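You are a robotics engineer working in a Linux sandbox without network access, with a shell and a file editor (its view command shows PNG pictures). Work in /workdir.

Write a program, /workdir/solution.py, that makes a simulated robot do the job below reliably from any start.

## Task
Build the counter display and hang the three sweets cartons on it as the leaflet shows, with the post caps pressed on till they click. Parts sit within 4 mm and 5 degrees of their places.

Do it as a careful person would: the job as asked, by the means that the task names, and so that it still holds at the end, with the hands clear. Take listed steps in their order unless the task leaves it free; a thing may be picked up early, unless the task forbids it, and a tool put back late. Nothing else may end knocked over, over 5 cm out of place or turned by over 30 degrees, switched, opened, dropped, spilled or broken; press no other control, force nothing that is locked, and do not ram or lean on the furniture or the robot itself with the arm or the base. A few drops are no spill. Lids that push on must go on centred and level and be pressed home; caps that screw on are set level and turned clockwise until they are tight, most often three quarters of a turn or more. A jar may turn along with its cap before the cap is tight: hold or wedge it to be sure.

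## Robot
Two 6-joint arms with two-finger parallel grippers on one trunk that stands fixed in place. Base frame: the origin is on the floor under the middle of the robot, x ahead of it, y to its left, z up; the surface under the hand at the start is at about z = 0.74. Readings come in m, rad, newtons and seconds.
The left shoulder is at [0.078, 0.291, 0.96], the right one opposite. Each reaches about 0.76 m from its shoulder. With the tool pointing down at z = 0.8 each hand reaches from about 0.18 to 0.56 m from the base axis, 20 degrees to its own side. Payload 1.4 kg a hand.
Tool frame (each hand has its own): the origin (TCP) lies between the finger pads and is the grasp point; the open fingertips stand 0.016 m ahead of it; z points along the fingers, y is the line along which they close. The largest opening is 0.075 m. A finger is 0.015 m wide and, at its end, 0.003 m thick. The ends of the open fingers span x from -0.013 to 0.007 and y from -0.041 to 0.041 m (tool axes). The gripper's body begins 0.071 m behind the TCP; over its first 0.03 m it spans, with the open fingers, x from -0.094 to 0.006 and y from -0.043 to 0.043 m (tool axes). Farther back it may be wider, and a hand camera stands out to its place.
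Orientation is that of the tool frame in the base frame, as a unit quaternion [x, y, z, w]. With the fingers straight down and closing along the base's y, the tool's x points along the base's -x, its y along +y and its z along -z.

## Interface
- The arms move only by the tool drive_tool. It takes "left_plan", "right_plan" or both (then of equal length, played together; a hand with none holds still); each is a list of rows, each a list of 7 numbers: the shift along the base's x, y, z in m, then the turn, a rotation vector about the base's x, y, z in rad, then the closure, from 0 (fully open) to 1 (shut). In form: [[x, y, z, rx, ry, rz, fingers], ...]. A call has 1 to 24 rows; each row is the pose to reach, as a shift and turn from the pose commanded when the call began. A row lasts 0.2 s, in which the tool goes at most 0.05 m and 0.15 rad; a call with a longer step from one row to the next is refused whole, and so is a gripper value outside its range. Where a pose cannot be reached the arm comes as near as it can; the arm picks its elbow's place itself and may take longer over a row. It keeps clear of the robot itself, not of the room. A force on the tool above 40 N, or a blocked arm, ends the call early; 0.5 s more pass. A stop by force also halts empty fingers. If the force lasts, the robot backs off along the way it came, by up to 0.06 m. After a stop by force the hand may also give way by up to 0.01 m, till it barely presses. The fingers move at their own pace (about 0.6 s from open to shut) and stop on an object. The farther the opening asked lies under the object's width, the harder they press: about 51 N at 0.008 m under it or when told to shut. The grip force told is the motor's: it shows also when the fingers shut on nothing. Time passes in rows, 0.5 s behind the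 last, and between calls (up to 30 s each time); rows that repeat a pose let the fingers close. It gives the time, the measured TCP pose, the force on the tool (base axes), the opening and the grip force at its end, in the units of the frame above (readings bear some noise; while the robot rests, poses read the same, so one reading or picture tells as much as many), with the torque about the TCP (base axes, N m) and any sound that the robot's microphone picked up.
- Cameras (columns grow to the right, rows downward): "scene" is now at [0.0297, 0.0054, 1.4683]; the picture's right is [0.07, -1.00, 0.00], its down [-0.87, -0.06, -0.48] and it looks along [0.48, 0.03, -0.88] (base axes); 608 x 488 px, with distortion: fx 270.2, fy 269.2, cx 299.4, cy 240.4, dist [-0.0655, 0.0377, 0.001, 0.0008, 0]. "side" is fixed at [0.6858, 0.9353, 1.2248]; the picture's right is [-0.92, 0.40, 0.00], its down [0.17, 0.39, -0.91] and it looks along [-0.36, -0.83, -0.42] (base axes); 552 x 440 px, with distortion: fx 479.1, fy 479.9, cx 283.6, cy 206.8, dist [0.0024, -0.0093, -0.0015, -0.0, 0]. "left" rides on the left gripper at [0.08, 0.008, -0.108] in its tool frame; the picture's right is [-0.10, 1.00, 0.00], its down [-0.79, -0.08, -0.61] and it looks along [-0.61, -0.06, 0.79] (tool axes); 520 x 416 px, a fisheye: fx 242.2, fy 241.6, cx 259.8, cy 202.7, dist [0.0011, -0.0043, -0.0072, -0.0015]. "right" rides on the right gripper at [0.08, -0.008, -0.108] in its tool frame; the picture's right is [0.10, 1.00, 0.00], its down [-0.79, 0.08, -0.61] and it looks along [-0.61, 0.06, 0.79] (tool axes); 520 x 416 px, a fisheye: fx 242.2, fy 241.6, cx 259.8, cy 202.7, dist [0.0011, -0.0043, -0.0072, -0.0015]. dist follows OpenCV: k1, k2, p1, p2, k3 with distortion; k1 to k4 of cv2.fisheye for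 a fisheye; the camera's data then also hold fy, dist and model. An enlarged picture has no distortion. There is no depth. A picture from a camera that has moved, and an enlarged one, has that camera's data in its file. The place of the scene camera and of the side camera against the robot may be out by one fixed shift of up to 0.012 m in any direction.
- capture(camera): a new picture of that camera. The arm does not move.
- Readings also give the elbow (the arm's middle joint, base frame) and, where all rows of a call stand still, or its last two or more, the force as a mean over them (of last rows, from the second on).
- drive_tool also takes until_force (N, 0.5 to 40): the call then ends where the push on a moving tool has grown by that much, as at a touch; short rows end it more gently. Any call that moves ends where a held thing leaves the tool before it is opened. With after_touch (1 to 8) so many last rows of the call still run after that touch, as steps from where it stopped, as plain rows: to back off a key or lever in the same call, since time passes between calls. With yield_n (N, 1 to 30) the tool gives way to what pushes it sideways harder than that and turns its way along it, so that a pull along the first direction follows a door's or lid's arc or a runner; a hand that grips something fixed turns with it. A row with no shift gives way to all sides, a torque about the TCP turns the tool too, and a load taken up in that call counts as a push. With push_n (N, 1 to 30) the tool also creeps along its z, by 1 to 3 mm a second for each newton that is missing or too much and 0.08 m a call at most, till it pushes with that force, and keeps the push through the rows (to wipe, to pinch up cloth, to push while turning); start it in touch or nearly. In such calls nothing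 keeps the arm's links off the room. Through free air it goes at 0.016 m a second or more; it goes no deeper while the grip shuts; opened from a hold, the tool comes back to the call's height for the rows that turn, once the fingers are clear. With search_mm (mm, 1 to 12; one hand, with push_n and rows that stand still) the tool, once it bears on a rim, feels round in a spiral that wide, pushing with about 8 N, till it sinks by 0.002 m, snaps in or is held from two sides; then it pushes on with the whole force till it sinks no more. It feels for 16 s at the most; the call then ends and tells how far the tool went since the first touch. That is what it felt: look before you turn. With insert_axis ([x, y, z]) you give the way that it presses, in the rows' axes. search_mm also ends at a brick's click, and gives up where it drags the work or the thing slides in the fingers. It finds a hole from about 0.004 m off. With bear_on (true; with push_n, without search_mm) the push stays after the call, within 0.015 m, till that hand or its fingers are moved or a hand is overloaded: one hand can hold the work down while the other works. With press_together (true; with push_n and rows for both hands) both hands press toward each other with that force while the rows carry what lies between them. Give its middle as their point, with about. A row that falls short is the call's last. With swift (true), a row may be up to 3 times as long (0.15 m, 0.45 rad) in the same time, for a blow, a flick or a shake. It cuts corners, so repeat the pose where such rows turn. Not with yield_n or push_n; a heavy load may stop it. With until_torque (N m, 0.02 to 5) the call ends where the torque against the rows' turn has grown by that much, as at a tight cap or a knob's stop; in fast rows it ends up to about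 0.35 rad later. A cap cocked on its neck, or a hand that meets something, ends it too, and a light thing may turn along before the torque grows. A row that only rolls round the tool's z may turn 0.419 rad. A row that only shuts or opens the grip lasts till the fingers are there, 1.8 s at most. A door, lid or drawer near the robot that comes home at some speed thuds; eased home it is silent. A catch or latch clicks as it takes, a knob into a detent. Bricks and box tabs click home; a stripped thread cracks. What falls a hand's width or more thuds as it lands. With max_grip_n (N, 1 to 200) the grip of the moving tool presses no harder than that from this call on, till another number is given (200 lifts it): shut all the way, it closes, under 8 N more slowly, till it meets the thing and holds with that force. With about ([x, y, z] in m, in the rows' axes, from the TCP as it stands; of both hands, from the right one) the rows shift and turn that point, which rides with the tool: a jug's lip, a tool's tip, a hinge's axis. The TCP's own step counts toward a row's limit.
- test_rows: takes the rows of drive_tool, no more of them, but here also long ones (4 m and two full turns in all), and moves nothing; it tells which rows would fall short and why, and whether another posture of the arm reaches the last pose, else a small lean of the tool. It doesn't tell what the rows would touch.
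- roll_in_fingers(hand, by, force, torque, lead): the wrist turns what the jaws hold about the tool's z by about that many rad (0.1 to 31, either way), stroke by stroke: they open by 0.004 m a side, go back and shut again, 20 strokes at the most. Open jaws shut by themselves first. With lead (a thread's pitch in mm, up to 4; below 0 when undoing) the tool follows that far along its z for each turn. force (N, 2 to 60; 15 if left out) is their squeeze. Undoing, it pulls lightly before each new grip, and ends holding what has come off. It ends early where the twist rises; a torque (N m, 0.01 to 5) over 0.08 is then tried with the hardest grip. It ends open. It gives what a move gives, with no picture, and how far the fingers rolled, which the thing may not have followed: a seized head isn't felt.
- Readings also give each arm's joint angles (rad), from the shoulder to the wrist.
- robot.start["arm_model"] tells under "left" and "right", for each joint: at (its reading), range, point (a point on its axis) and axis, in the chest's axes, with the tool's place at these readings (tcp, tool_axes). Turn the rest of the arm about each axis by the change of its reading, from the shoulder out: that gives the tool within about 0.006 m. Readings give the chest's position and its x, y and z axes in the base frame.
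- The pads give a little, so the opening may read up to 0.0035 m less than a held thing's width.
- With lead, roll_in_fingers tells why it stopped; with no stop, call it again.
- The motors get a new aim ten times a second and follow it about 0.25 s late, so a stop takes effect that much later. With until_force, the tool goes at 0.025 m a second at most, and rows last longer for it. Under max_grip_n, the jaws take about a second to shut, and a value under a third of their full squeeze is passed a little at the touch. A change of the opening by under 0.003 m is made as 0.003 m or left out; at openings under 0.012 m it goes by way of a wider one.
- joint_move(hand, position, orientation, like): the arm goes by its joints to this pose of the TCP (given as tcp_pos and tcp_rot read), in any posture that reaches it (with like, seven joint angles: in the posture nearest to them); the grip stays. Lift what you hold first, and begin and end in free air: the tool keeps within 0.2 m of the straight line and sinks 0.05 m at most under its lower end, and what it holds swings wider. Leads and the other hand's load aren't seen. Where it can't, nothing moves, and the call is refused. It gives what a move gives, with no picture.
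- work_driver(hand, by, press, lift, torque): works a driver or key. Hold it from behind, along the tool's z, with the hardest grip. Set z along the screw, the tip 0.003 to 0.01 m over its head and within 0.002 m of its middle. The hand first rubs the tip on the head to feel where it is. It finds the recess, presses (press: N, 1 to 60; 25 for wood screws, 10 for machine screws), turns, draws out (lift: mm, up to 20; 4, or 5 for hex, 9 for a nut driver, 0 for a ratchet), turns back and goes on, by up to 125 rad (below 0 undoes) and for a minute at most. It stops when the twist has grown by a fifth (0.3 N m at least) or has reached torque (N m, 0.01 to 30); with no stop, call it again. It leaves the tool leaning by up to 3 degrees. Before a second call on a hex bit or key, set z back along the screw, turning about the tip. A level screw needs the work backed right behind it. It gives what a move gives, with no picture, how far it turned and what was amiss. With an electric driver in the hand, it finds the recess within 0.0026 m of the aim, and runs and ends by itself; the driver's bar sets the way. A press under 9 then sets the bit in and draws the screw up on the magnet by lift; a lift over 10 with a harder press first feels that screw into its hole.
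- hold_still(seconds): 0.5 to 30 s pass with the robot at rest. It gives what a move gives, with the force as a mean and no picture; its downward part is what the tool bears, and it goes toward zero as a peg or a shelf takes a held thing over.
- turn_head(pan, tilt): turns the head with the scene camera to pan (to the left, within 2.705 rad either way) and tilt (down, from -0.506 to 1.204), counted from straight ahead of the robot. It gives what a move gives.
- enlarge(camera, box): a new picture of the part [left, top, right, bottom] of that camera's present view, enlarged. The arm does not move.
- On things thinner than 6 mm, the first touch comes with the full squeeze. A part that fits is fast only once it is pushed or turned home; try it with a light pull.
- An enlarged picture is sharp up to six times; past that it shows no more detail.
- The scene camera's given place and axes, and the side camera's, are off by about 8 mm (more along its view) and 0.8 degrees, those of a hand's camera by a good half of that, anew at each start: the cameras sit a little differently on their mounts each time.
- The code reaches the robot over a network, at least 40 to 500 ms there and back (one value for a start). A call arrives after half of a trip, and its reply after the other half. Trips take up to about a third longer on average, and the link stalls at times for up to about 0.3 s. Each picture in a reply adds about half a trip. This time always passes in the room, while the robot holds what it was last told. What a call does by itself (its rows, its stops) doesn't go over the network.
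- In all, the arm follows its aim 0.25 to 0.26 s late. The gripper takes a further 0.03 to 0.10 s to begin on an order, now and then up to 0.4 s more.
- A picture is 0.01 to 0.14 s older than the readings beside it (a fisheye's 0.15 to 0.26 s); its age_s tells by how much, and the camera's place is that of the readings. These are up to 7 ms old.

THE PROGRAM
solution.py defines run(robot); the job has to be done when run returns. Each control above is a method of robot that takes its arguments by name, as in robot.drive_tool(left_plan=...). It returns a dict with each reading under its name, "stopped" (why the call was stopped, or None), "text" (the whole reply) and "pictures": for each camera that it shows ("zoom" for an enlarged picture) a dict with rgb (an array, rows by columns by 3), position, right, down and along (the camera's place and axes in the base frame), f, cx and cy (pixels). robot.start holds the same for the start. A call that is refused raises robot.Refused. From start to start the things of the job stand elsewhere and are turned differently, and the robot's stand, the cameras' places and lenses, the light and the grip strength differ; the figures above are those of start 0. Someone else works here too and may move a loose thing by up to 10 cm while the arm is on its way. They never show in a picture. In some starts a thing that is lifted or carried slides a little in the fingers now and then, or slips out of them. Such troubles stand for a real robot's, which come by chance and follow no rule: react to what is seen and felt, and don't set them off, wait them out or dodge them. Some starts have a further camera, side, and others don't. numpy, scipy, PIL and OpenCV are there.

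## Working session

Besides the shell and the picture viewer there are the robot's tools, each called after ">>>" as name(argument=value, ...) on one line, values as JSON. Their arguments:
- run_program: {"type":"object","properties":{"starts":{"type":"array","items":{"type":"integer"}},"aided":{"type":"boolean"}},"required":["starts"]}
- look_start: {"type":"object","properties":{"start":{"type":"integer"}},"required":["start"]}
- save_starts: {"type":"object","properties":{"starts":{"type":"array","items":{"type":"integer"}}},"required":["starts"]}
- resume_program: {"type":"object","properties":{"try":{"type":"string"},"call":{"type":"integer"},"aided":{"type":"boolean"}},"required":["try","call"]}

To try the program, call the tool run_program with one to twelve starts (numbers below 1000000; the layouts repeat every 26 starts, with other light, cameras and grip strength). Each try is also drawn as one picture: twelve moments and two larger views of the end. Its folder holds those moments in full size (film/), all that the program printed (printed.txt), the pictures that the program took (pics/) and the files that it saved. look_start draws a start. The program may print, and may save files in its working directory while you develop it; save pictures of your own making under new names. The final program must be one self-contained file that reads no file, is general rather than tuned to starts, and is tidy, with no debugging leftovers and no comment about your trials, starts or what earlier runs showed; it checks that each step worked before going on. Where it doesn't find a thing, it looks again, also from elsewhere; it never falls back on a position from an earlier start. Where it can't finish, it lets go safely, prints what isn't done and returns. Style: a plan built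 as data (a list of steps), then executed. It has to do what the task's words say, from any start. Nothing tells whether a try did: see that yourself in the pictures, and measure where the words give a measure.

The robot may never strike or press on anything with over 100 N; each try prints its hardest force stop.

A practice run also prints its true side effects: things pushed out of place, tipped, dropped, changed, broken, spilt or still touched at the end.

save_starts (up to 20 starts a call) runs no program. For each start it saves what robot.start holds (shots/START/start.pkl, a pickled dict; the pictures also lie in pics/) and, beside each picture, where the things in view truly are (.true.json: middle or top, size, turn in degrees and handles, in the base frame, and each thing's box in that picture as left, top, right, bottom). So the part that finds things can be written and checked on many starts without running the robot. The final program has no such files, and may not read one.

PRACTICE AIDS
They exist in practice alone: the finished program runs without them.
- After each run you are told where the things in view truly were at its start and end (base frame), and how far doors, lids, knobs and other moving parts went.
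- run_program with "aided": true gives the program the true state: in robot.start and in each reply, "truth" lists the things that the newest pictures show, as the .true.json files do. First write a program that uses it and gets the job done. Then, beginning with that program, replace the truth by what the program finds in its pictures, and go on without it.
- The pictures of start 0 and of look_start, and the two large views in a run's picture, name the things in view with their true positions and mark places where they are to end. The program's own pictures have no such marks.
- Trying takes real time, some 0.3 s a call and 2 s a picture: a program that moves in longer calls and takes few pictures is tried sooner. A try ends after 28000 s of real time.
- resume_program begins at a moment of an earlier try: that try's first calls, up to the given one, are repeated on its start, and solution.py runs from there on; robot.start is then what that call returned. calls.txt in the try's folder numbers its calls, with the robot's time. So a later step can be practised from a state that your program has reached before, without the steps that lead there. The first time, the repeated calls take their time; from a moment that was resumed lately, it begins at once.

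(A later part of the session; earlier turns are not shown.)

```bash
cd /workdir; sed -n 1,330p src/c_planning.py
```

```text
from b_shapes import *  # DEV


# ---------------------------------------------------------------- grasps

@dataclass
class Grasps:
    """Ways to hold a part, as parallel arrays."""
    tool: np.ndarray    # the tool's pose in the part's frame
    width: np.ndarray
    force: np.ndarray
    cost: np.ndarray
    hand: np.ndarray    # index into HANDS

    def __getitem__(self, i):
        return Grasps(*(a[i] for a in vars(self).values()))

    def __len__(self):
        return len(self.cost)

    def best(self, count):
        return self[np.argsort(self.cost)[:count]]

    def also(self, other):
        return Grasps(*(np.concatenate(pair) for pair in zip(vars(self).values(), vars(other).values())))

    @property
    def skew(self):
        """The angle between the pads and the faces of the part that they hold."""
        return np.arccos(np.abs(self.tool[..., :3, 1]).max(-1).clip(0, 1))

    def plus(self, cost):
        """Those that have a finite further cost, with that added."""
        return replace(self, cost=self.cost + cost)[np.isfinite(self.cost + cost)]


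def pinches(point, axis, width, force, cost=0.0, depth=8, step=15, tilt=0):
    """Grasps that close along axis with the pads' middle at point, from all sides and either way round."""
    first = np.roll(axis, 1)
    frames = [rot(axis, a * DEG) @ np.array([np.cross(s * axis, first), s * axis, first]).T
              for a in range(0, 360, step) for s in (1, -1)]
    return [(at(*point) @ turn(Y, tilt) @ pose(R=R) @ at(-1, 0, -depth), width * MM, force, cost) for R in frames]


def panel_pinches(height):
    rows = [p for y in (0, 30, -30, 60, -60) for p in pinches((0, y, height - 14), X, 6, 50, abs(y) / 100)]
    if height < 75:
        for y, tilt in itertools.product((0, 30, -30), (0, 7, -7, 14, -14)):
            width = height * np.cos(tilt * DEG) + 6 * abs(np.sin(tilt * DEG))
            rows += [p for p in pinches((0, y, height / 2), Z, width, 25, abs(y) / 60 + abs(tilt) / 20, depth=2, tilt=tilt)
                     if abs(p[0][1, 2]) < 0.55]
    else:
        for y, lean, half in itertools.product((35, -35), range(-90, 91, 10), (0, 180)):
            R = rot(Z, half * DEG) @ rot(Y, -lean * DEG) @ DOWN
            edge = ((-3 if half else 3, y, 77.8), (-7, 0, -13)) if lean > 0 else ((0, y, 77.8), (5 if lean else -1, 0, -16))
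            rows.append((at(*edge[0], R=R) @ at(*edge[1]), 49 * MM, 50, abs(lean - 80) / 60))
    return rows


def hook_pinches():
    """By the peg, best at a slant from which the hand's camera still sees the hook's plate, or by the top."""
    by_peg = [p for x in (-22, -29, -36) for p in pinches((x, 0, -30.5), Y, 4, 50, -(x + 22) / 30, depth=7, step=5)]
    return [(T, width, force, cost + 3 * ramp(T[0, 2], 0.68, 0.45)) for T, width, force, cost in by_peg] + pinches((0, 0, -5), X, 13.4, 50, 0.3, step=10)


PINCHES = {
    "post": lambda: [p for z in range(25, 230, 20) for axis, width in ((Y, 24), (X, 20))
                     for p in pinches((0, 0, z), axis, width, 50, abs(z - 125) / 100, depth=5)],
    "plain": lambda: panel_pinches(70),
    "notched": lambda: panel_pinches(85),
    "sign": lambda: panel_pinches(50),
    "hook": hook_pinches,
    "cap": lambda: [p for z in (7.5, 9.5, 11) for axis, width in ((Y, 29), (X, 25))
                    for p in pinches((0, 0, z), axis, width, 30, z / 15 - 0.5, depth=10, step=10)],
    "carton": lambda: [p for z in (22, 38) for x in (0, 8, -8) for p in pinches((x, 0, z), Y, 52, 12, abs(x) / 30, depth=6, step=10)]
    + [p for p in pinches((0, 0, 36), X, 34, 12, 0.5, depth=6, step=10)]
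    + [p for p in pinches((0, 0, 90), X, 3, 15, 1.0, depth=8) if p[0][2, 2] < -0.7],
}


# Blocks (mm) within the parts that the fingers can close on: the axes to close along, the skew (degrees) and force they bear.
BLOCKS = {
    "post": [((span(10), span(12), (50, 200)), (0, 1), 15, 50)],
    "plain": [((span(3), span(80), (0, 70)), (0, 2, 2), 15, 30)],
    "notched": [((span(3), span(110), (0, 75)), (0,), 10, 50), *[((span(3), span(24.5, y), (77, 85)), (1,), 8, 50) for y in (35, -35)]],
    "sign": [((span(3), span(80), (0, 50)), (0, 2, 2), 15, 30)],
    "hook": [(((-6.7, -3.7), span(10), (-40, 0)), (0, 1), 15, 30), ((span(6.7), span(10), (-17, 4)), (0, 1), 25, 30),
             (((-50, -10), span(2), span(2, -30)), (1, 2), 45, 50)],
    "cap": [((span(12.5), span(14.5), (0, 15)), (0, 1, 0, 1, 2), 40, 20)],
    "carton": [((span(17), span(26), (0, 52)), (0, 1, 1), 28, 12), ((span(1.5), span(24), (68, 96)), (0,), 15, 15)],
}


def random_grasps(kind, rng, n):
    """Grasps anywhere on the part's blocks and from any side, also askew."""
    blocks = [(np.array(size).T * MM, np.eye(3)[k], skew, force) for size, axes, skew, force in BLOCKS[kind] for k in axes]
    pick = rng.integers(len(blocks), size=n)
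    size, axis, skew, force = (np.array(a)[pick] for a in zip(*blocks))
    skew = skew * DEG * rng.random(n)
    extent = size[:, 1] - size[:, 0]
    shift = (extent - 6 * MM).clip(0) * rng.uniform(-0.5, 0.5, (n, 3)) * (1 - axis)
    y = rng.choice([-1, 1], (n, 1)) * unit(axis + np.tan(skew)[:, None] * unit(np.cross(axis, rng.normal(size=(n, 3)))))
    z = unit(np.cross(y, rng.normal(size=(n, 3))))
    tool = pose(size.mean(1) + shift, np.stack([np.cross(y, z), y, z], -1)) @ pose(rng.uniform([-3, 0, -12], [1, 0, -5], (n, 3)) * MM)
    width = np.minimum((np.abs(y) * extent).sum(1), (extent * axis).sum(1) / np.cos(skew) + 0.015 * np.tan(skew))
    cost = 2 + 5 * skew + norm(size.mean(1) + shift - SHAPES[kind].centre, axis=1) / SHAPES[kind].radius
    return Grasps(tool, width, force, cost, rng.integers(2, size=n))[width < OPEN - 4 * MM]


def hand_gap(T, width, planes):
    return np.min([gap(shape, poses, planes) for shape, poses in hand_bodies(T, width)], axis=0)


def fitting(kind, grasps):
    """Those grasps in which nothing but the pads touches the part."""
    return grasps[hand_gap(grasps.tool, grasps.width + 4 * MM, SHAPES[kind].planes) > 0.5 * MM]


def all_grasps(kind):
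    tool, width, force, cost = (np.array(a * 2) for a in zip(*PINCHES[kind]()))
    return fitting(kind, Grasps(tool, width, force, cost, np.arange(len(cost)) // (len(cost) // 2)))


def opening(width):
    return np.clip(width + 0.013, 0.016, OPEN)


# ---------------------------------------------------------------- parts and their seats

@dataclass
class Seat:
    """A place where a part stays by itself, with the way out of it as shifts (mm) from there."""
    name: str
    pose: np.ndarray
    way: tuple
    cost: float = 0.0
    mates: tuple = ()   # the seats of the parts that make this one
    mouth: float = 0    # how far (mm) above the seat the part first meets a rim that it has to pass

    def poses(self):
        return [self.pose] + [at(*shift) @ self.pose for shift in self.way]


@dataclass(eq=False)
class Part:
    name: str
    kind: str
    pose: np.ndarray
    seat: Seat = None
    colour: str = None
    clicked: bool = False

    @property
    def shape(self):
        return SHAPES[self.kind]

    @property
    def middle(self):
        return apply(self.pose, self.shape.centre)

    def lay(self, T, seat=None):
        self.pose, self.seat = T, seat or resting(T)

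    def lose(self):
        self.pose = self.seat = None


def up(*heights):
    return tuple((0, 0, z) for z in heights)


HOOK_WAY = ((0, 0, 26), (-12, 0, 32))
PEG_WAY = ((0, 0, 7), (-12, 0, 7), (-22, 0, 12), (-42, 0, 12))
SEAT_LIST = [
    Seat("mat", at(), ()),
    *[Seat(f"holder {i}", at(x, y, 0), up(50), mouth=30) for i, (x, y) in enumerate(HOLDERS)],
    *[Seat(f"rack {kind}", at(x, RACK_Y, 0), up(37), mouth=17) for kind, x in RACKS.items()],
    *[Seat(f"rail {i}", at(0, y, RAIL_TOP), HOOK_WAY, mouth=17) for i, y in enumerate(RAIL_Y)],
    *[Seat(f"socket {i}", at(POST_X, s * POST_Y, 10), up(50), mates=("mat",), mouth=35) for i, s in enumerate((1, -1))],
    *[Seat(f"grooves {kind}", at(POST_X, 0, z), up(POST_TOP + 12 - z), mates=("socket 0", "socket 1"), mouth=POST_TOP - z)
      for kind, z in (("plain", 45), ("notched", 115), ("sign", 200))],
    *[Seat(f"notch {i}", at(POST_X, y, 192), HOOK_WAY, mates=("grooves notched",), mouth=17) for i, y in enumerate(NOTCHES)],
    *[Seat(f"top {i}", at(POST_X, s * POST_Y, POST_TOP - 8), up(20), mates=(f"socket {i}",), mouth=8) for i, s in enumerate((1, -1))],
    *[Seat(f"peg {i}", at(POST_X - 37, y, 76), PEG_WAY, mates=(f"notch {i}",)) for i, y in enumerate(NOTCHES)],
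]
SEATS = {seat.name: seat for seat in SEAT_LIST}


def resting(T, cost=0.0):
    return Seat("table", T, up(35), cost)


def dropped(shape, xy, R):
    """Poses with the shape's middle over xy, lowered until it touches the table, the mat or what is fixed on it."""
    T = pose(np.c_[xy, np.zeros(len(xy))], R) @ pose(-shape.centre)
    P = apply(T, np.vstack([shape.corners, shape.points[::3]]))
    floor = np.full(P.shape[:2], TABLE_Z * MM)
    for hull in MAT.hulls + STANDS.hulls + FOOT.hulls:
        low, high = hull.min(0), hull.max(0)
        if (xy.min(0) - shape.radius < high[:2]).all() and (xy.max(0) + shape.radius > low[:2]).all():
            floor = np.maximum(floor, np.where(((P[..., :2] > low[:2]) & (P[..., :2] < high[:2])).all(-1), high[2], -1))
    T[:, 2, 3] += (floor - P[..., 2]).max(1)
    return T


def half_turn(axis, z=0):
    return at(z=z) @ turn(axis, 180) @ at(z=-z)


SAME = {kind: [np.eye(4), half_turn(Z)] for kind in SHAPES}
SAME["hook"] = [np.eye(4)]
SAME["post"] += [half_turn(X, 125), half_turn(Y, 125)]
SET_DOWN = {"cap": [at(), at(z=12.5) @ turn(Y, 90) @ at(z=-7.5), at(z=14.5) @ turn(X, 90) @ at(z=-7.5)],
            "carton": [at(), at(z=17) @ turn(Y, 90) @ at(z=-40)]}
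TAKES = {"foot": ("mat",), "post": ("holder", "socket"), "hook": ("rail", "notch"), "cap": ("top",), "carton": ("peg",),
         **{kind: (f"rack {kind}", f"grooves {kind}") for kind in RACKS}}
LANE = Shape(solid(box((-250, 0), span(50), (-60, 150))), spacing=1000)


def variants(kind, seat):
    """The seat for each way round that the part may sit in it. A panel may be let go a little above its end."""
    drops = (0, 14, 24) if seat.name.startswith("grooves") else (0,)
    return [replace(seat, pose=at(z=d) @ seat.pose @ same, way=tuple((x, y, z - d) for x, y, z in seat.way), cost=seat.cost + d / 20, mouth=seat.mouth - d)
            for d in drops for same in SAME[kind]]


# ---------------------------------------------------------------- what an arm can do

class Arm:
    """An arm's true kinematics in the kit frame, as far as the pictures have shown them."""

    def __init__(self, name, kit):
        self.name, self.side = name, 1 if name == "left" else -1
        self.shoulder = pose([0.06, 0.3 * self.side, 0.96])
        self.base = inv(kit) @ self.shoulder
        self.offset = np.zeros(6)

    def solve(self, T):
        return joints_for(self.side, inv(self.base) @ T)

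    def frames(self, q):
        return [self.base @ F for F in links(self.side, q)]

    def slack(self, q):
        """How far joint angles stay from their limits and from the straight elbow."""
        read = q - self.offset
        room = np.minimum(read - JOINT_LOW, JOINT_HIGH - read)
        room[..., 2] = np.minimum((np.minimum(q, read)[..., 2] - FORE_ANGLE - 0.1) / 2, 2.6 - read[..., 2])
        return room.min(-1)

    def bodies(self, q, width):
        F = self.frames(q)
        return list(zip(LIMBS, F)) + hand_bodies(F[-1], width)

    def gap(self, q, width, planes, load=None):
        """Clearance at each posture q; load: a held shape and its pose in the tool's frame."""
        bodies = self.bodies(q, width)[1:]
        if load:
            bodies.append((load[0], bodies[3][1] @ load[1]))
        with_shoulder = np.concatenate([planes, planes_of([(LIMBS[0], self.base)])])
        told = self.shoulder @ np.array(links(self.side, q - self.offset))
        return np.min([gap(shape, T, with_shoulder if k > 1 else planes) for k, (shape, T) in enumerate(bodies)]
                      + [gap(shape, T, GUARD.planes) for shape, T in [(LIMBS[3], told[3]), *hand_bodies(told[-1], width)]], axis=0)


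# ---------------------------------------------------------------- choosing grasps

@dataclass
class Leg:
    """What to do with a held part: put it into a seat, or hold it out in the air for the other hand's grasp."""
    cost: float
    grasp: Grasps
    seat: Seat
    taker: Grasps = None
    final: bool = False


class World:
    """The arms, the parts and the furniture."""

    def __init__(self, kit):
        self.parts = []
        self.rng = np.random.default_rng(0)
        self.failures = []      # hands and tool poses with which something went wrong
        self.grasps = {kind: all_grasps(kind) for kind in PINCHES}
        self.place(kit)

    def place(self, kit):
        """Sets the kit frame's pose in the robot's base frame."""
        self.kit = kit
        self.arms = [Arm(name, kit) for name in HANDS]

    def furniture(self):
        return [(shape, np.eye(4)) for shape in (TABLE, MAT, STANDS, ROOM)] + [(TRUNK, inv(self.kit))]

    def standing(self, without=()):
        """All bodies but the table and the mat."""
        return self.bodies(without)[2:]

    def bodies(self, without=()):
        return self.furniture() + [(p.shape, p.pose) for p in self.parts if p not in without and p.pose is not None]

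    def loose(self):
        return [p for p in self.parts if p.seat and p.seat.name == "table"]

    def in_seat(self, name):
        return next((p for p in self.parts if p.seat and p.seat.name == name), None)

    def mates(self, seat):
        return [part for name in seat.mates if (part := self.in_seat(name))]

    def as_built(self, seat):
        """The seat, moved along with the parts that make it."""
        mates = self.mates(seat)
        if not mates:
            return seat
        ideal, real = (np.vstack([apply(T(p), p.shape.corners) for p in mates]) for T in (lambda p: p.seat.pose, lambda p: p.pose))
        R = Rotation.align_vectors(real - real.mean(0), ideal - ideal.mean(0))[0].as_matrix()
        return replace(seat, pose=pose(real.mean(0) - R @ ideal.mean(0), R) @ seat.pose)

    def planes(self, hand, without=()):
        """What this hand has to keep clear of, with the other arm parked."""
        return planes_of(self.bodies(without) + self.arms[1 - hand].bodies(PARKED, OPEN))

    def misgiving(self, place, grasps):
        """A cost for each grasp that would bring a hand to about where it has failed before."""
        cost = np.zeros(len(grasps))
        for hand, T in self.failures if len(grasps) else ():
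            cost += 1.2 * (grasps.hand == hand) * np.exp(-norm(step_between(T, place @ grasps.tool) / sigmas(30, 20), axis=1) ** 2)
        return cost
```

```bash
cd /workdir; sed -n 331,640p src/c_planning.py
```

```text
    def reach(self, part, seat, grasps, without=()):
        """The cost of each grasp at a seat (inf if it cannot be had), and the shift by which the open hand backs off."""
        cost, back = np.full(len(grasps), np.inf), np.zeros((len(grasps), 3))
        stops = seat.poses()
        way = np.concatenate([seat.pose[None]] + [straight(a, b, 0.03) for a, b in zip(stops, stops[1:])])
        others = planes_of((p.shape, p.pose) for p in self.loose() if p is not part and p not in without)
        if gap(part.shape, way[-1:], others).min() < 0:
            return cost, back
        for hand, arm in enumerate(self.arms):
            i = np.flatnonzero(grasps.hand == hand)
            q = arm.solve(way @ grasps.tool[i, None])
            slack = np.where(np.abs(np.diff(q, axis=1)).max((1, 2)) < 0.7, arm.slack(q).min(1), -1)
            i, q, slack = (a[slack > LEAST_SLACK] for a in (i, q, slack))
            if not len(i):
                continue
            planes = self.planes(hand, (part, *without))
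            clear = arm.gap(q[:, 0], opening(grasps.width[i]), planes)
            i, q, slack, clear = (a[clear > 0] for a in (i, q, slack, clear))
            if not len(i):
                continue
            further = arm.gap(q.reshape(-1, 6), np.repeat(grasps.width[i], len(way)), planes).reshape(len(i), -1)
            clear = np.minimum(clear, further.min(1))
            i, slack, clear = (a[clear > 0] for a in (i, slack, clear))
            ease, back[i] = self.back_off(arm, part.shape, seat.pose, grasps[i], planes)
            cost[i] = ease + 0.05 / slack + 3 * MM / (clear + 1.5 * MM)
        return cost + self.misgiving(seat.pose, grasps), back

    @staticmethod
    def back_off(arm, shape, place, grasps, planes):
        """The best straight way for the open hand away from a part: its cost, and the shift in the tool's frame."""
        cost, back = np.full(len(grasps), np.inf), np.zeros((len(grasps), 3))
        own = planes_of([(shape, place)])
        for k, shift in enumerate(BACK_SHIFTS):
            i = np.flatnonzero(cost > 0.5 + 0.1 * k)
            if not len(i):
                break
            q = arm.solve(place @ grasps.tool[i, None] @ pose(np.array([0, 0.25, 0.5, 1])[:, None] * shift))
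            slack = np.where(np.abs(np.diff(q, axis=1)).max((1, 2)) < 0.7, arm.slack(q).min(1), -1)
            i, q = i[slack > LEAST_SLACK], q[slack > LEAST_SLACK, 1:]
            if not len(i):
                continue
            clear = arm.gap(q.reshape(-1, 6), np.repeat(opening(grasps.width[i]), 3), np.concatenate([planes, own])).reshape(-1, 3)
            new = np.where((clear.min(1) > 0) & (clear[:, 2] > 4 * MM), 0.1 * k + 4 * MM / np.maximum(clear[:, 2], MM), np.inf)
            i, new = i[new < cost[i]], new[new < cost[i]]
            cost[i], back[i] = new, shift
        return cost, back

    def at_seats(self, part, seats, grasps, without):
        """For each grasp the cost at the best of the seats, and that seat's index."""
        costs = np.array([self.reach(part, seat, grasps, without)[0] + seat.cost for seat in seats])
        return costs.min(0), costs.argmin(0)

    def pickups(self, part, without=()):
        """The grasps with which a part can be taken from where it is. Odd ones are sought where the usual ones are few."""
        def possible(grasps):
            return grasps.plus(self.reach(part, replace(part.seat, pose=part.pose), grasps, without)[0])

        found = possible(self.grasps[part.kind])
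        if len(found) < 8 and part.seat.name == "table":
            grasps = random_grasps(part.kind, self.rng, 120000)
            grasps = grasps[np.isfinite(self.hopes(part.pose[None], grasps, 0.5)[0])]
            grasps = grasps[hand_gap(part.pose @ grasps.tool, opening(grasps.width), planes_of(self.furniture()[:2])) > 0]
            found = found.also(possible(fitting(part.kind, grasps[:3000])))
        return found

    def enders(self, part, goal, without=()):
        """The grasps with which a part can be brought into the goal seat."""
        grasps = self.grasps[part.kind]
        return grasps.plus(self.at_seats(part, variants(part.kind, goal), grasps, without)[0])

    def built(self, kinds=("post", "hook", *RACKS)):
        """The world as it will be when the parts of these kinds are in the display, with no loose things."""
        later = copy.copy(self)
        later.parts = [p for p in self.parts if p.kind not in (*kinds, *SET_DOWN)]
        later.parts += [Part(kind, kind, seat.pose, seat) for kind in kinds for seat in SEAT_LIST if seat.name.startswith(TAKES[kind][-1])]
        return later

    def hardship(self, part):
        """How hard a part is to pick up: the mean cost of the few best grasps."""
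        return np.sort(np.r_[self.pickups(part).cost, [9] * 6])[:6].mean()

    def asides(self, part, goal):
        """Legs that bring a loose part to where it is out of the way and can still be had once the display stands."""
        later, seats = self.built(), self.spare_seats(part)
        lanes = [(LANE, at(y=y)) for y in (-80, 80)] + [(LANE, p.pose) for p in self.parts if p.seat and p.seat.name.startswith("rail")]
        room = np.array([gap(part.shape, np.array([s.pose for s in seats]), planes_of([lane])) for lane in lanes])
        seats = [replace(s, cost=s.cost + 2 * c) for s, c in zip(seats, (1 - room / FAR).clip(0, 1.5).sum(0))]
        legs = self.set_downs(part, self.pickups(part).best(60), later.enders(part, goal).best(80), (), seats, later)
        return sorted(legs, key=lambda leg: leg.cost)

    def riddance(self, part, grasp):
        """The nearest way to be rid of a held part: into a spare seat, or else onto the mat as it is turned now."""
        as_held = dropped(part.shape, np.array([[-0.12, 0]]), part.pose[:3, :3])
        as_held[:, :2, 3] -= (-0.12, 0)
        for seats in (self.spare_seats(part), self.free_spots(part, as_held)):
            hope = self.hopes(np.array([s.pose for s in seats]).reshape(-1, 4, 4), grasp[None])[:, 0] + [s.cost for s in seats]
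            for k in np.argsort(hope)[:min(np.isfinite(hope).sum(), 60)]:
                if np.isfinite(self.reach(part, seats[k], grasp[None])[0][0]):
                    return Leg(0, grasp, seats[k])

    def route(self, part, starts, goal, without=()):
        """The first leg of the cheapest way to bring a part, held with one of the starts, into the goal seat."""
        if not len(starts):
            return None
        seats = variants(part.kind, goal)
        cost, which = self.at_seats(part, seats, starts, without)
        cost[(starts.skew > 16 * DEG) & bool(goal.mates)] = np.inf
        i = (starts.cost + cost).argmin()
        best = Leg(starts.cost[i] + cost[i], starts[i], seats[which[i]], final=True)
        if best.cost > starts.cost.min() + REGRASP + 1:
            ends = self.enders(part, goal, without)
            best = min([best, *self.regrasps(part, starts, ends, without)], key=lambda leg: leg.cost)
            if len(ends) and not np.isfinite(best.cost):
                best = min([best, *self.regrasps(part, starts, self.detours(part, ends, without), without)],
                           key=lambda leg: leg.cost)
        return best if np.isfinite(best.cost) else None

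    def regrasps(self, part, starts, ends, without):
        """Legs after which the part can be had with one of the ends."""
        if not len(ends):
            return []
        starts, ends = starts.best(60), ends.best(80)
        legs = self.set_downs(part, starts, ends, without, self.spare_seats(part))
        if not legs or part.kind not in SET_DOWN:
            legs += self.handovers(part, starts, ends, without)
        return legs

    def detours(self, part, ends, without):
        """Grasps from which one more regrasp leads to one of the ends."""
        grasps, seats = self.grasps[part.kind], self.spare_seats(part)
        hope = self.hopes(np.array([s.pose for s in seats]).reshape(-1, 4, 4), ends).min(1)
        seats = [seats[i] for i in np.argsort(hope)[:40]]
        seats = [replace(s, cost=s.cost + (ends.cost + self.reach(part, s, ends, without)[0]).min()) for s in seats]
        seats = [s for s in seats if np.isfinite(s.cost)][:12]
        cost = self.at_seats(part, seats, grasps, without)[0] if seats else np.full(len(grasps), np.inf)
        for end in (ends[i] for i in np.argsort(ends.cost)[:6]):
            apart = (grasps.hand != end.hand) & self.apart(end, grasps)
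            cost = np.minimum(cost, np.where(apart, end.cost + 3, np.inf))
        return grasps.plus(cost + REGRASP)

    def spare_seats(self, part):
        """Free places where the part can be put down for a while."""
        if part.kind not in SET_DOWN:
            return [v for s in self.free_seats(part) if not s.name.startswith("grooves") for v in variants(part.kind, s)[:2]]
        first, *others = SET_DOWN[part.kind]
        return self.free_spots(part, np.array([first] + [face @ same for face in others for same in SAME[part.kind]]))

    def free_seats(self, part):
        """The seats for parts of this kind that are complete and hold no other part."""
        return [s for s in SEAT_LIST if s.name.startswith(TAKES[part.kind]) and self.in_seat(s.name) in (None, part)
                and len(self.mates(s)) == len(s.mates)]

    def free_spots(self, part, faces, n=2500):
        """Clear places on the mat for the part, lying as one of the faces say; the first is preferred."""
        rng = self.rng
        face = rng.integers(len(faces), size=n) * (rng.random(n) < 0.6)
        spots = rng.uniform([MAT_X[0] + 40, MAT_Y[0] + 30, 0], [MAT_X[1] - 40, MAT_Y[1] - 30, 0], (n, 3)) * MM
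        T = pose(spots, rot(Z, rng.uniform(0, 2 * np.pi, n))) @ faces[face]
        planes = planes_of(self.bodies([part]))
        beside = planes[(planes @ np.array([0, 0, -0.02, 1])).max(1) > 0.021]
        free = gap(part.shape, T, beside) > 0.018
        return [resting(t, 0.5 * (f > 0)) for t, f in zip(T[free], face[free])]

    def hopes(self, places, grasps, caution=1.0):
        """A quick lower bound of the cost of each grasp at each of the part's poses."""
        cost = np.full((len(places), len(grasps)), np.inf)
        for hand, arm in enumerate(self.arms):
            T = places[:, None] @ grasps.tool[grasps.hand == hand]
            slack = arm.slack(arm.solve(T))
            above = (T[..., 2, :3] @ PALM.corners.T).min(-1) + T[..., 2, 3] > 0.005
            cost[:, grasps.hand == hand] = np.where(above & (slack > 2 * caution * LEAST_SLACK), 0.1 / np.maximum(slack, 0.01), np.inf)
        return cost + grasps.cost

    def set_downs(self, part, starts, ends, without, seats, later=None):
        places = np.array([s.pose for s in seats]).reshape(-1, 4, 4)
        hope = sum(self.hopes(places, grasps).min(1, initial=np.inf) for grasps in (starts, ends)) + [s.cost for s in seats]
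        legs = []
        for k in np.argsort(hope)[:min(np.isfinite(hope).sum(), 80)]:
            before = starts.cost + self.reach(part, seats[k], starts, without)[0]
            if np.isfinite(before.min()):
                after = (ends.cost + (later or self).reach(part, seats[k], ends, without)[0]).min()
                if np.isfinite(after):
                    legs.append(Leg(before.min() + after + seats[k].cost + REGRASP, starts[before.argmin()], seats[k]))
            if len(legs) == 8:
                break
        return legs

    @staticmethod
    def apart(one, others):
        """Which of the other grasps leave the two hands clear of each other."""
        planes = planes_of(hand_bodies(one.tool, opening(one.width)))
        return hand_gap(others.tool, opening(others.width), planes) > 0.008

    def handovers(self, part, starts, ends, without):
        rng, n = self.rng, 1500
        middles = apply(inv(self.kit), rng.uniform([0.25, -0.15, 0.93], [0.42, 0.2, 1.12], (n, 3)))
        places = pose(middles, Rotation.random(n, rng).as_matrix()) @ pose(-part.shape.centre)
        places = places[gap(part.shape, places, planes_of(self.bodies([part, *without]))) >= 0.03]
        give, take = self.hopes(places, starts), self.hopes(places, ends)
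        options = []
        for a in range(len(starts)):
            b = np.flatnonzero(ends.hand != starts.hand[a])
            b = b[self.apart(starts[a], ends[b])]
            if len(b):
                hope = give[:, a] + take[:, b].min(1)
                options += [(hope[p], p, a, b[take[p, b].argmin()]) for p in np.argsort(hope)[:max(3, 40 // len(starts))]]
        legs = []
        for hope, p, a, b in sorted(o for o in options if np.isfinite(o[0]))[:40]:
            cost = hope + sum(self.meeting(part, places[p], *pair, without)[0] for pair in ((starts[a], ends[b]), (ends[b], starts[a])))
            if np.isfinite(cost):
                legs.append(Leg(cost + REGRASP, starts[a], Seat("air", places[p], ()), ends[b]))
            if len(legs) == 4:
                break
        return legs

    def meeting(self, part, place, mine, other, without=()):
        """Cost and back-off shift for one hand of a handover while the other holds the part at place."""
        arm, second = self.arms[mine.hand], self.arms[other.hand]
        planes = planes_of(self.bodies([part, *without]) + second.bodies(second.solve(place @ other.tool), opening(other.width)))
        clear = arm.gap(arm.solve(place @ mine.tool)[None], opening(mine.width), planes)[0]
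        cost, back = self.back_off(arm, part.shape, place, mine[None], planes)
        return (cost + self.misgiving(place, mine[None]))[0] + (0.008 / clear if clear > 0.006 else np.inf), back[0]


# ---------------------------------------------------------------- finding ways

class Wayfinder:
    """Finds postures between which an arm can move straight, by growing a tree of ways from either end."""

    def __init__(self, arm, rng, ends, clearance):
        self.arm, self.rng, self.ends, self.clearance = arm, rng, np.array(ends), clearance
        self.end_gaps = clearance(self.ends)
        self.slack = min(arm.slack(self.ends).min() - 0.01, 0.1)
        self.room = FAR / 2

    def advance(self, a, b, partly=False):
        """The share of each straight way from a to b that is free, or 0 unless partly. Near the ends, less room will do."""
        count = (norm((b - a) * LEVER, axis=1) / 0.012).astype(int) + 1
        owner = np.repeat(np.arange(len(b)), count)
        steps = np.arange(len(owner)) - np.repeat(np.cumsum(count) - count, count)
        q = b[owner] - (1 - (steps + 1) / count[owner])[:, None] * (b - a)[owner]
        needed = (self.end_gaps - 0.002 + 0.06 * norm((q[:, None] - self.ends) * LEVER, axis=2)).min(1).clip(None, self.room)
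        free = count.copy()
        for batch in (steps % 9 == 5, (steps % 3 == 2) & (steps % 9 != 5), steps % 3 != 2):
            k = np.flatnonzero(batch & (steps < free[owner]))
            k = k[self.clearance(q[k]) < needed[k]]
            np.minimum.at(free, owner[k], steps[k] * partly)
        return free / count

    def aims(self, tree, n=14):
        """Random postures: some a little back, up or aside from the tree's tips, some round the straight way."""
        rng, tips = self.rng, np.array([tree[k][-1] for k in self.rng.integers(len(tree), size=n)])
        T, moves = self.arm.frames(tips)[-1], rng.normal(size=(n, 6)) * sigmas(50, 10) * rng.random((n, 1))
        moves[:, :3] += rng.uniform(-0.08, 0.16, (n, 1)).clip(0) * T[:, 2, :3] - rng.uniform(-0.08, 0.16, (n, 1)).clip(0) * Z
        wide = self.ends[0] + rng.uniform(-0.2, 1.2, (n, 1)) * np.diff(self.ends, axis=0) + rng.normal(size=(n, 6)) * rng.uniform(0.05, 0.7, (n, 1))
        aims = np.vstack([self.arm.solve(T @ twist(moves)), wide])
        return aims[self.arm.slack(aims) > self.slack]

    def grow(self, tree, aims, most):
        """Lengthens the ways of a tree toward the aims. Gives those that got there, by the aim's index."""
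        tips = np.array([way[-1] for way in tree])
        distance = norm((aims[:, None] - tips) * LEVER, axis=2)
        nearest, far = distance.argmin(1), distance.min(1) + 1e-9
        a, limit = tips[nearest], np.minimum(1, most / far)
        share = limit * self.advance(a, a + limit[:, None] * (aims - a), partly=True)
        ways = [tree[k] + [q] for k, q in zip(nearest, a + share[:, None] * (aims - a))]
        tree += [way for way, gained in zip(ways, share * far) if gained > 0.012]
        return {k: ways[k] for k in np.flatnonzero(share == 1)}

    def shortened(self, way):
        """The way with its corners cut, and in the opposite direction."""
        points = np.vstack([np.linspace(a, b, int(norm((b - a) * LEVER) / 0.06) + 2)[1:] for a, b in zip(way, way[1:])])
        short = [way[0]]
        while len(points):
            farthest_first = np.array_split(np.arange(len(points))[::-1], len(points) // 5 + 1)
            k = next((k for some in farthest_first for k in some[self.advance(short[-1], points[some]) == 1]), 0)
            short, points = short + [points[k]], points[k + 1:]
        return short[::-1]

    def find(self):
        trees = [[self.ends[0]]], [[self.ends[1]]]
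        for k, room in enumerate(np.linspace(0.027, 0.004, 40)):
            self.room = min(room, FAR / 2)
            if self.advance(self.ends[0], self.ends[1:])[0] == 1:
                return self.ends
            tree, other = trees[k % 2], trees[1 - k % 2]
            old = len(tree)
            self.grow(tree, self.aims(tree), 0.25)
            fresh = tree[old:] or tree[:1]
            ways = [fresh[i] + way[-2::-1] for i, way in self.grow(other, np.array([way[-1] for way in fresh]), np.inf).items()]
            if ways:
                way = min(ways, key=lambda way: norm(np.diff(way, axis=0) * LEVER, axis=1).sum())
                return self.shortened(self.shortened(way[::-1] if k % 2 else way))
        return None


REGRASP = 3.0
LEVER = np.array([0.5, 0.5, 0.4, 0.3, 0.25, 0.15])
LEAST_SLACK = 0.03
BACK_SHIFTS = [rot(Y, a * DEG) @ (-Z * d * MM) for a, d in ((0, 45), (35, 45), (-35, 45), (0, 75), (70, 45), (0, 30), (-70, 45))]
```

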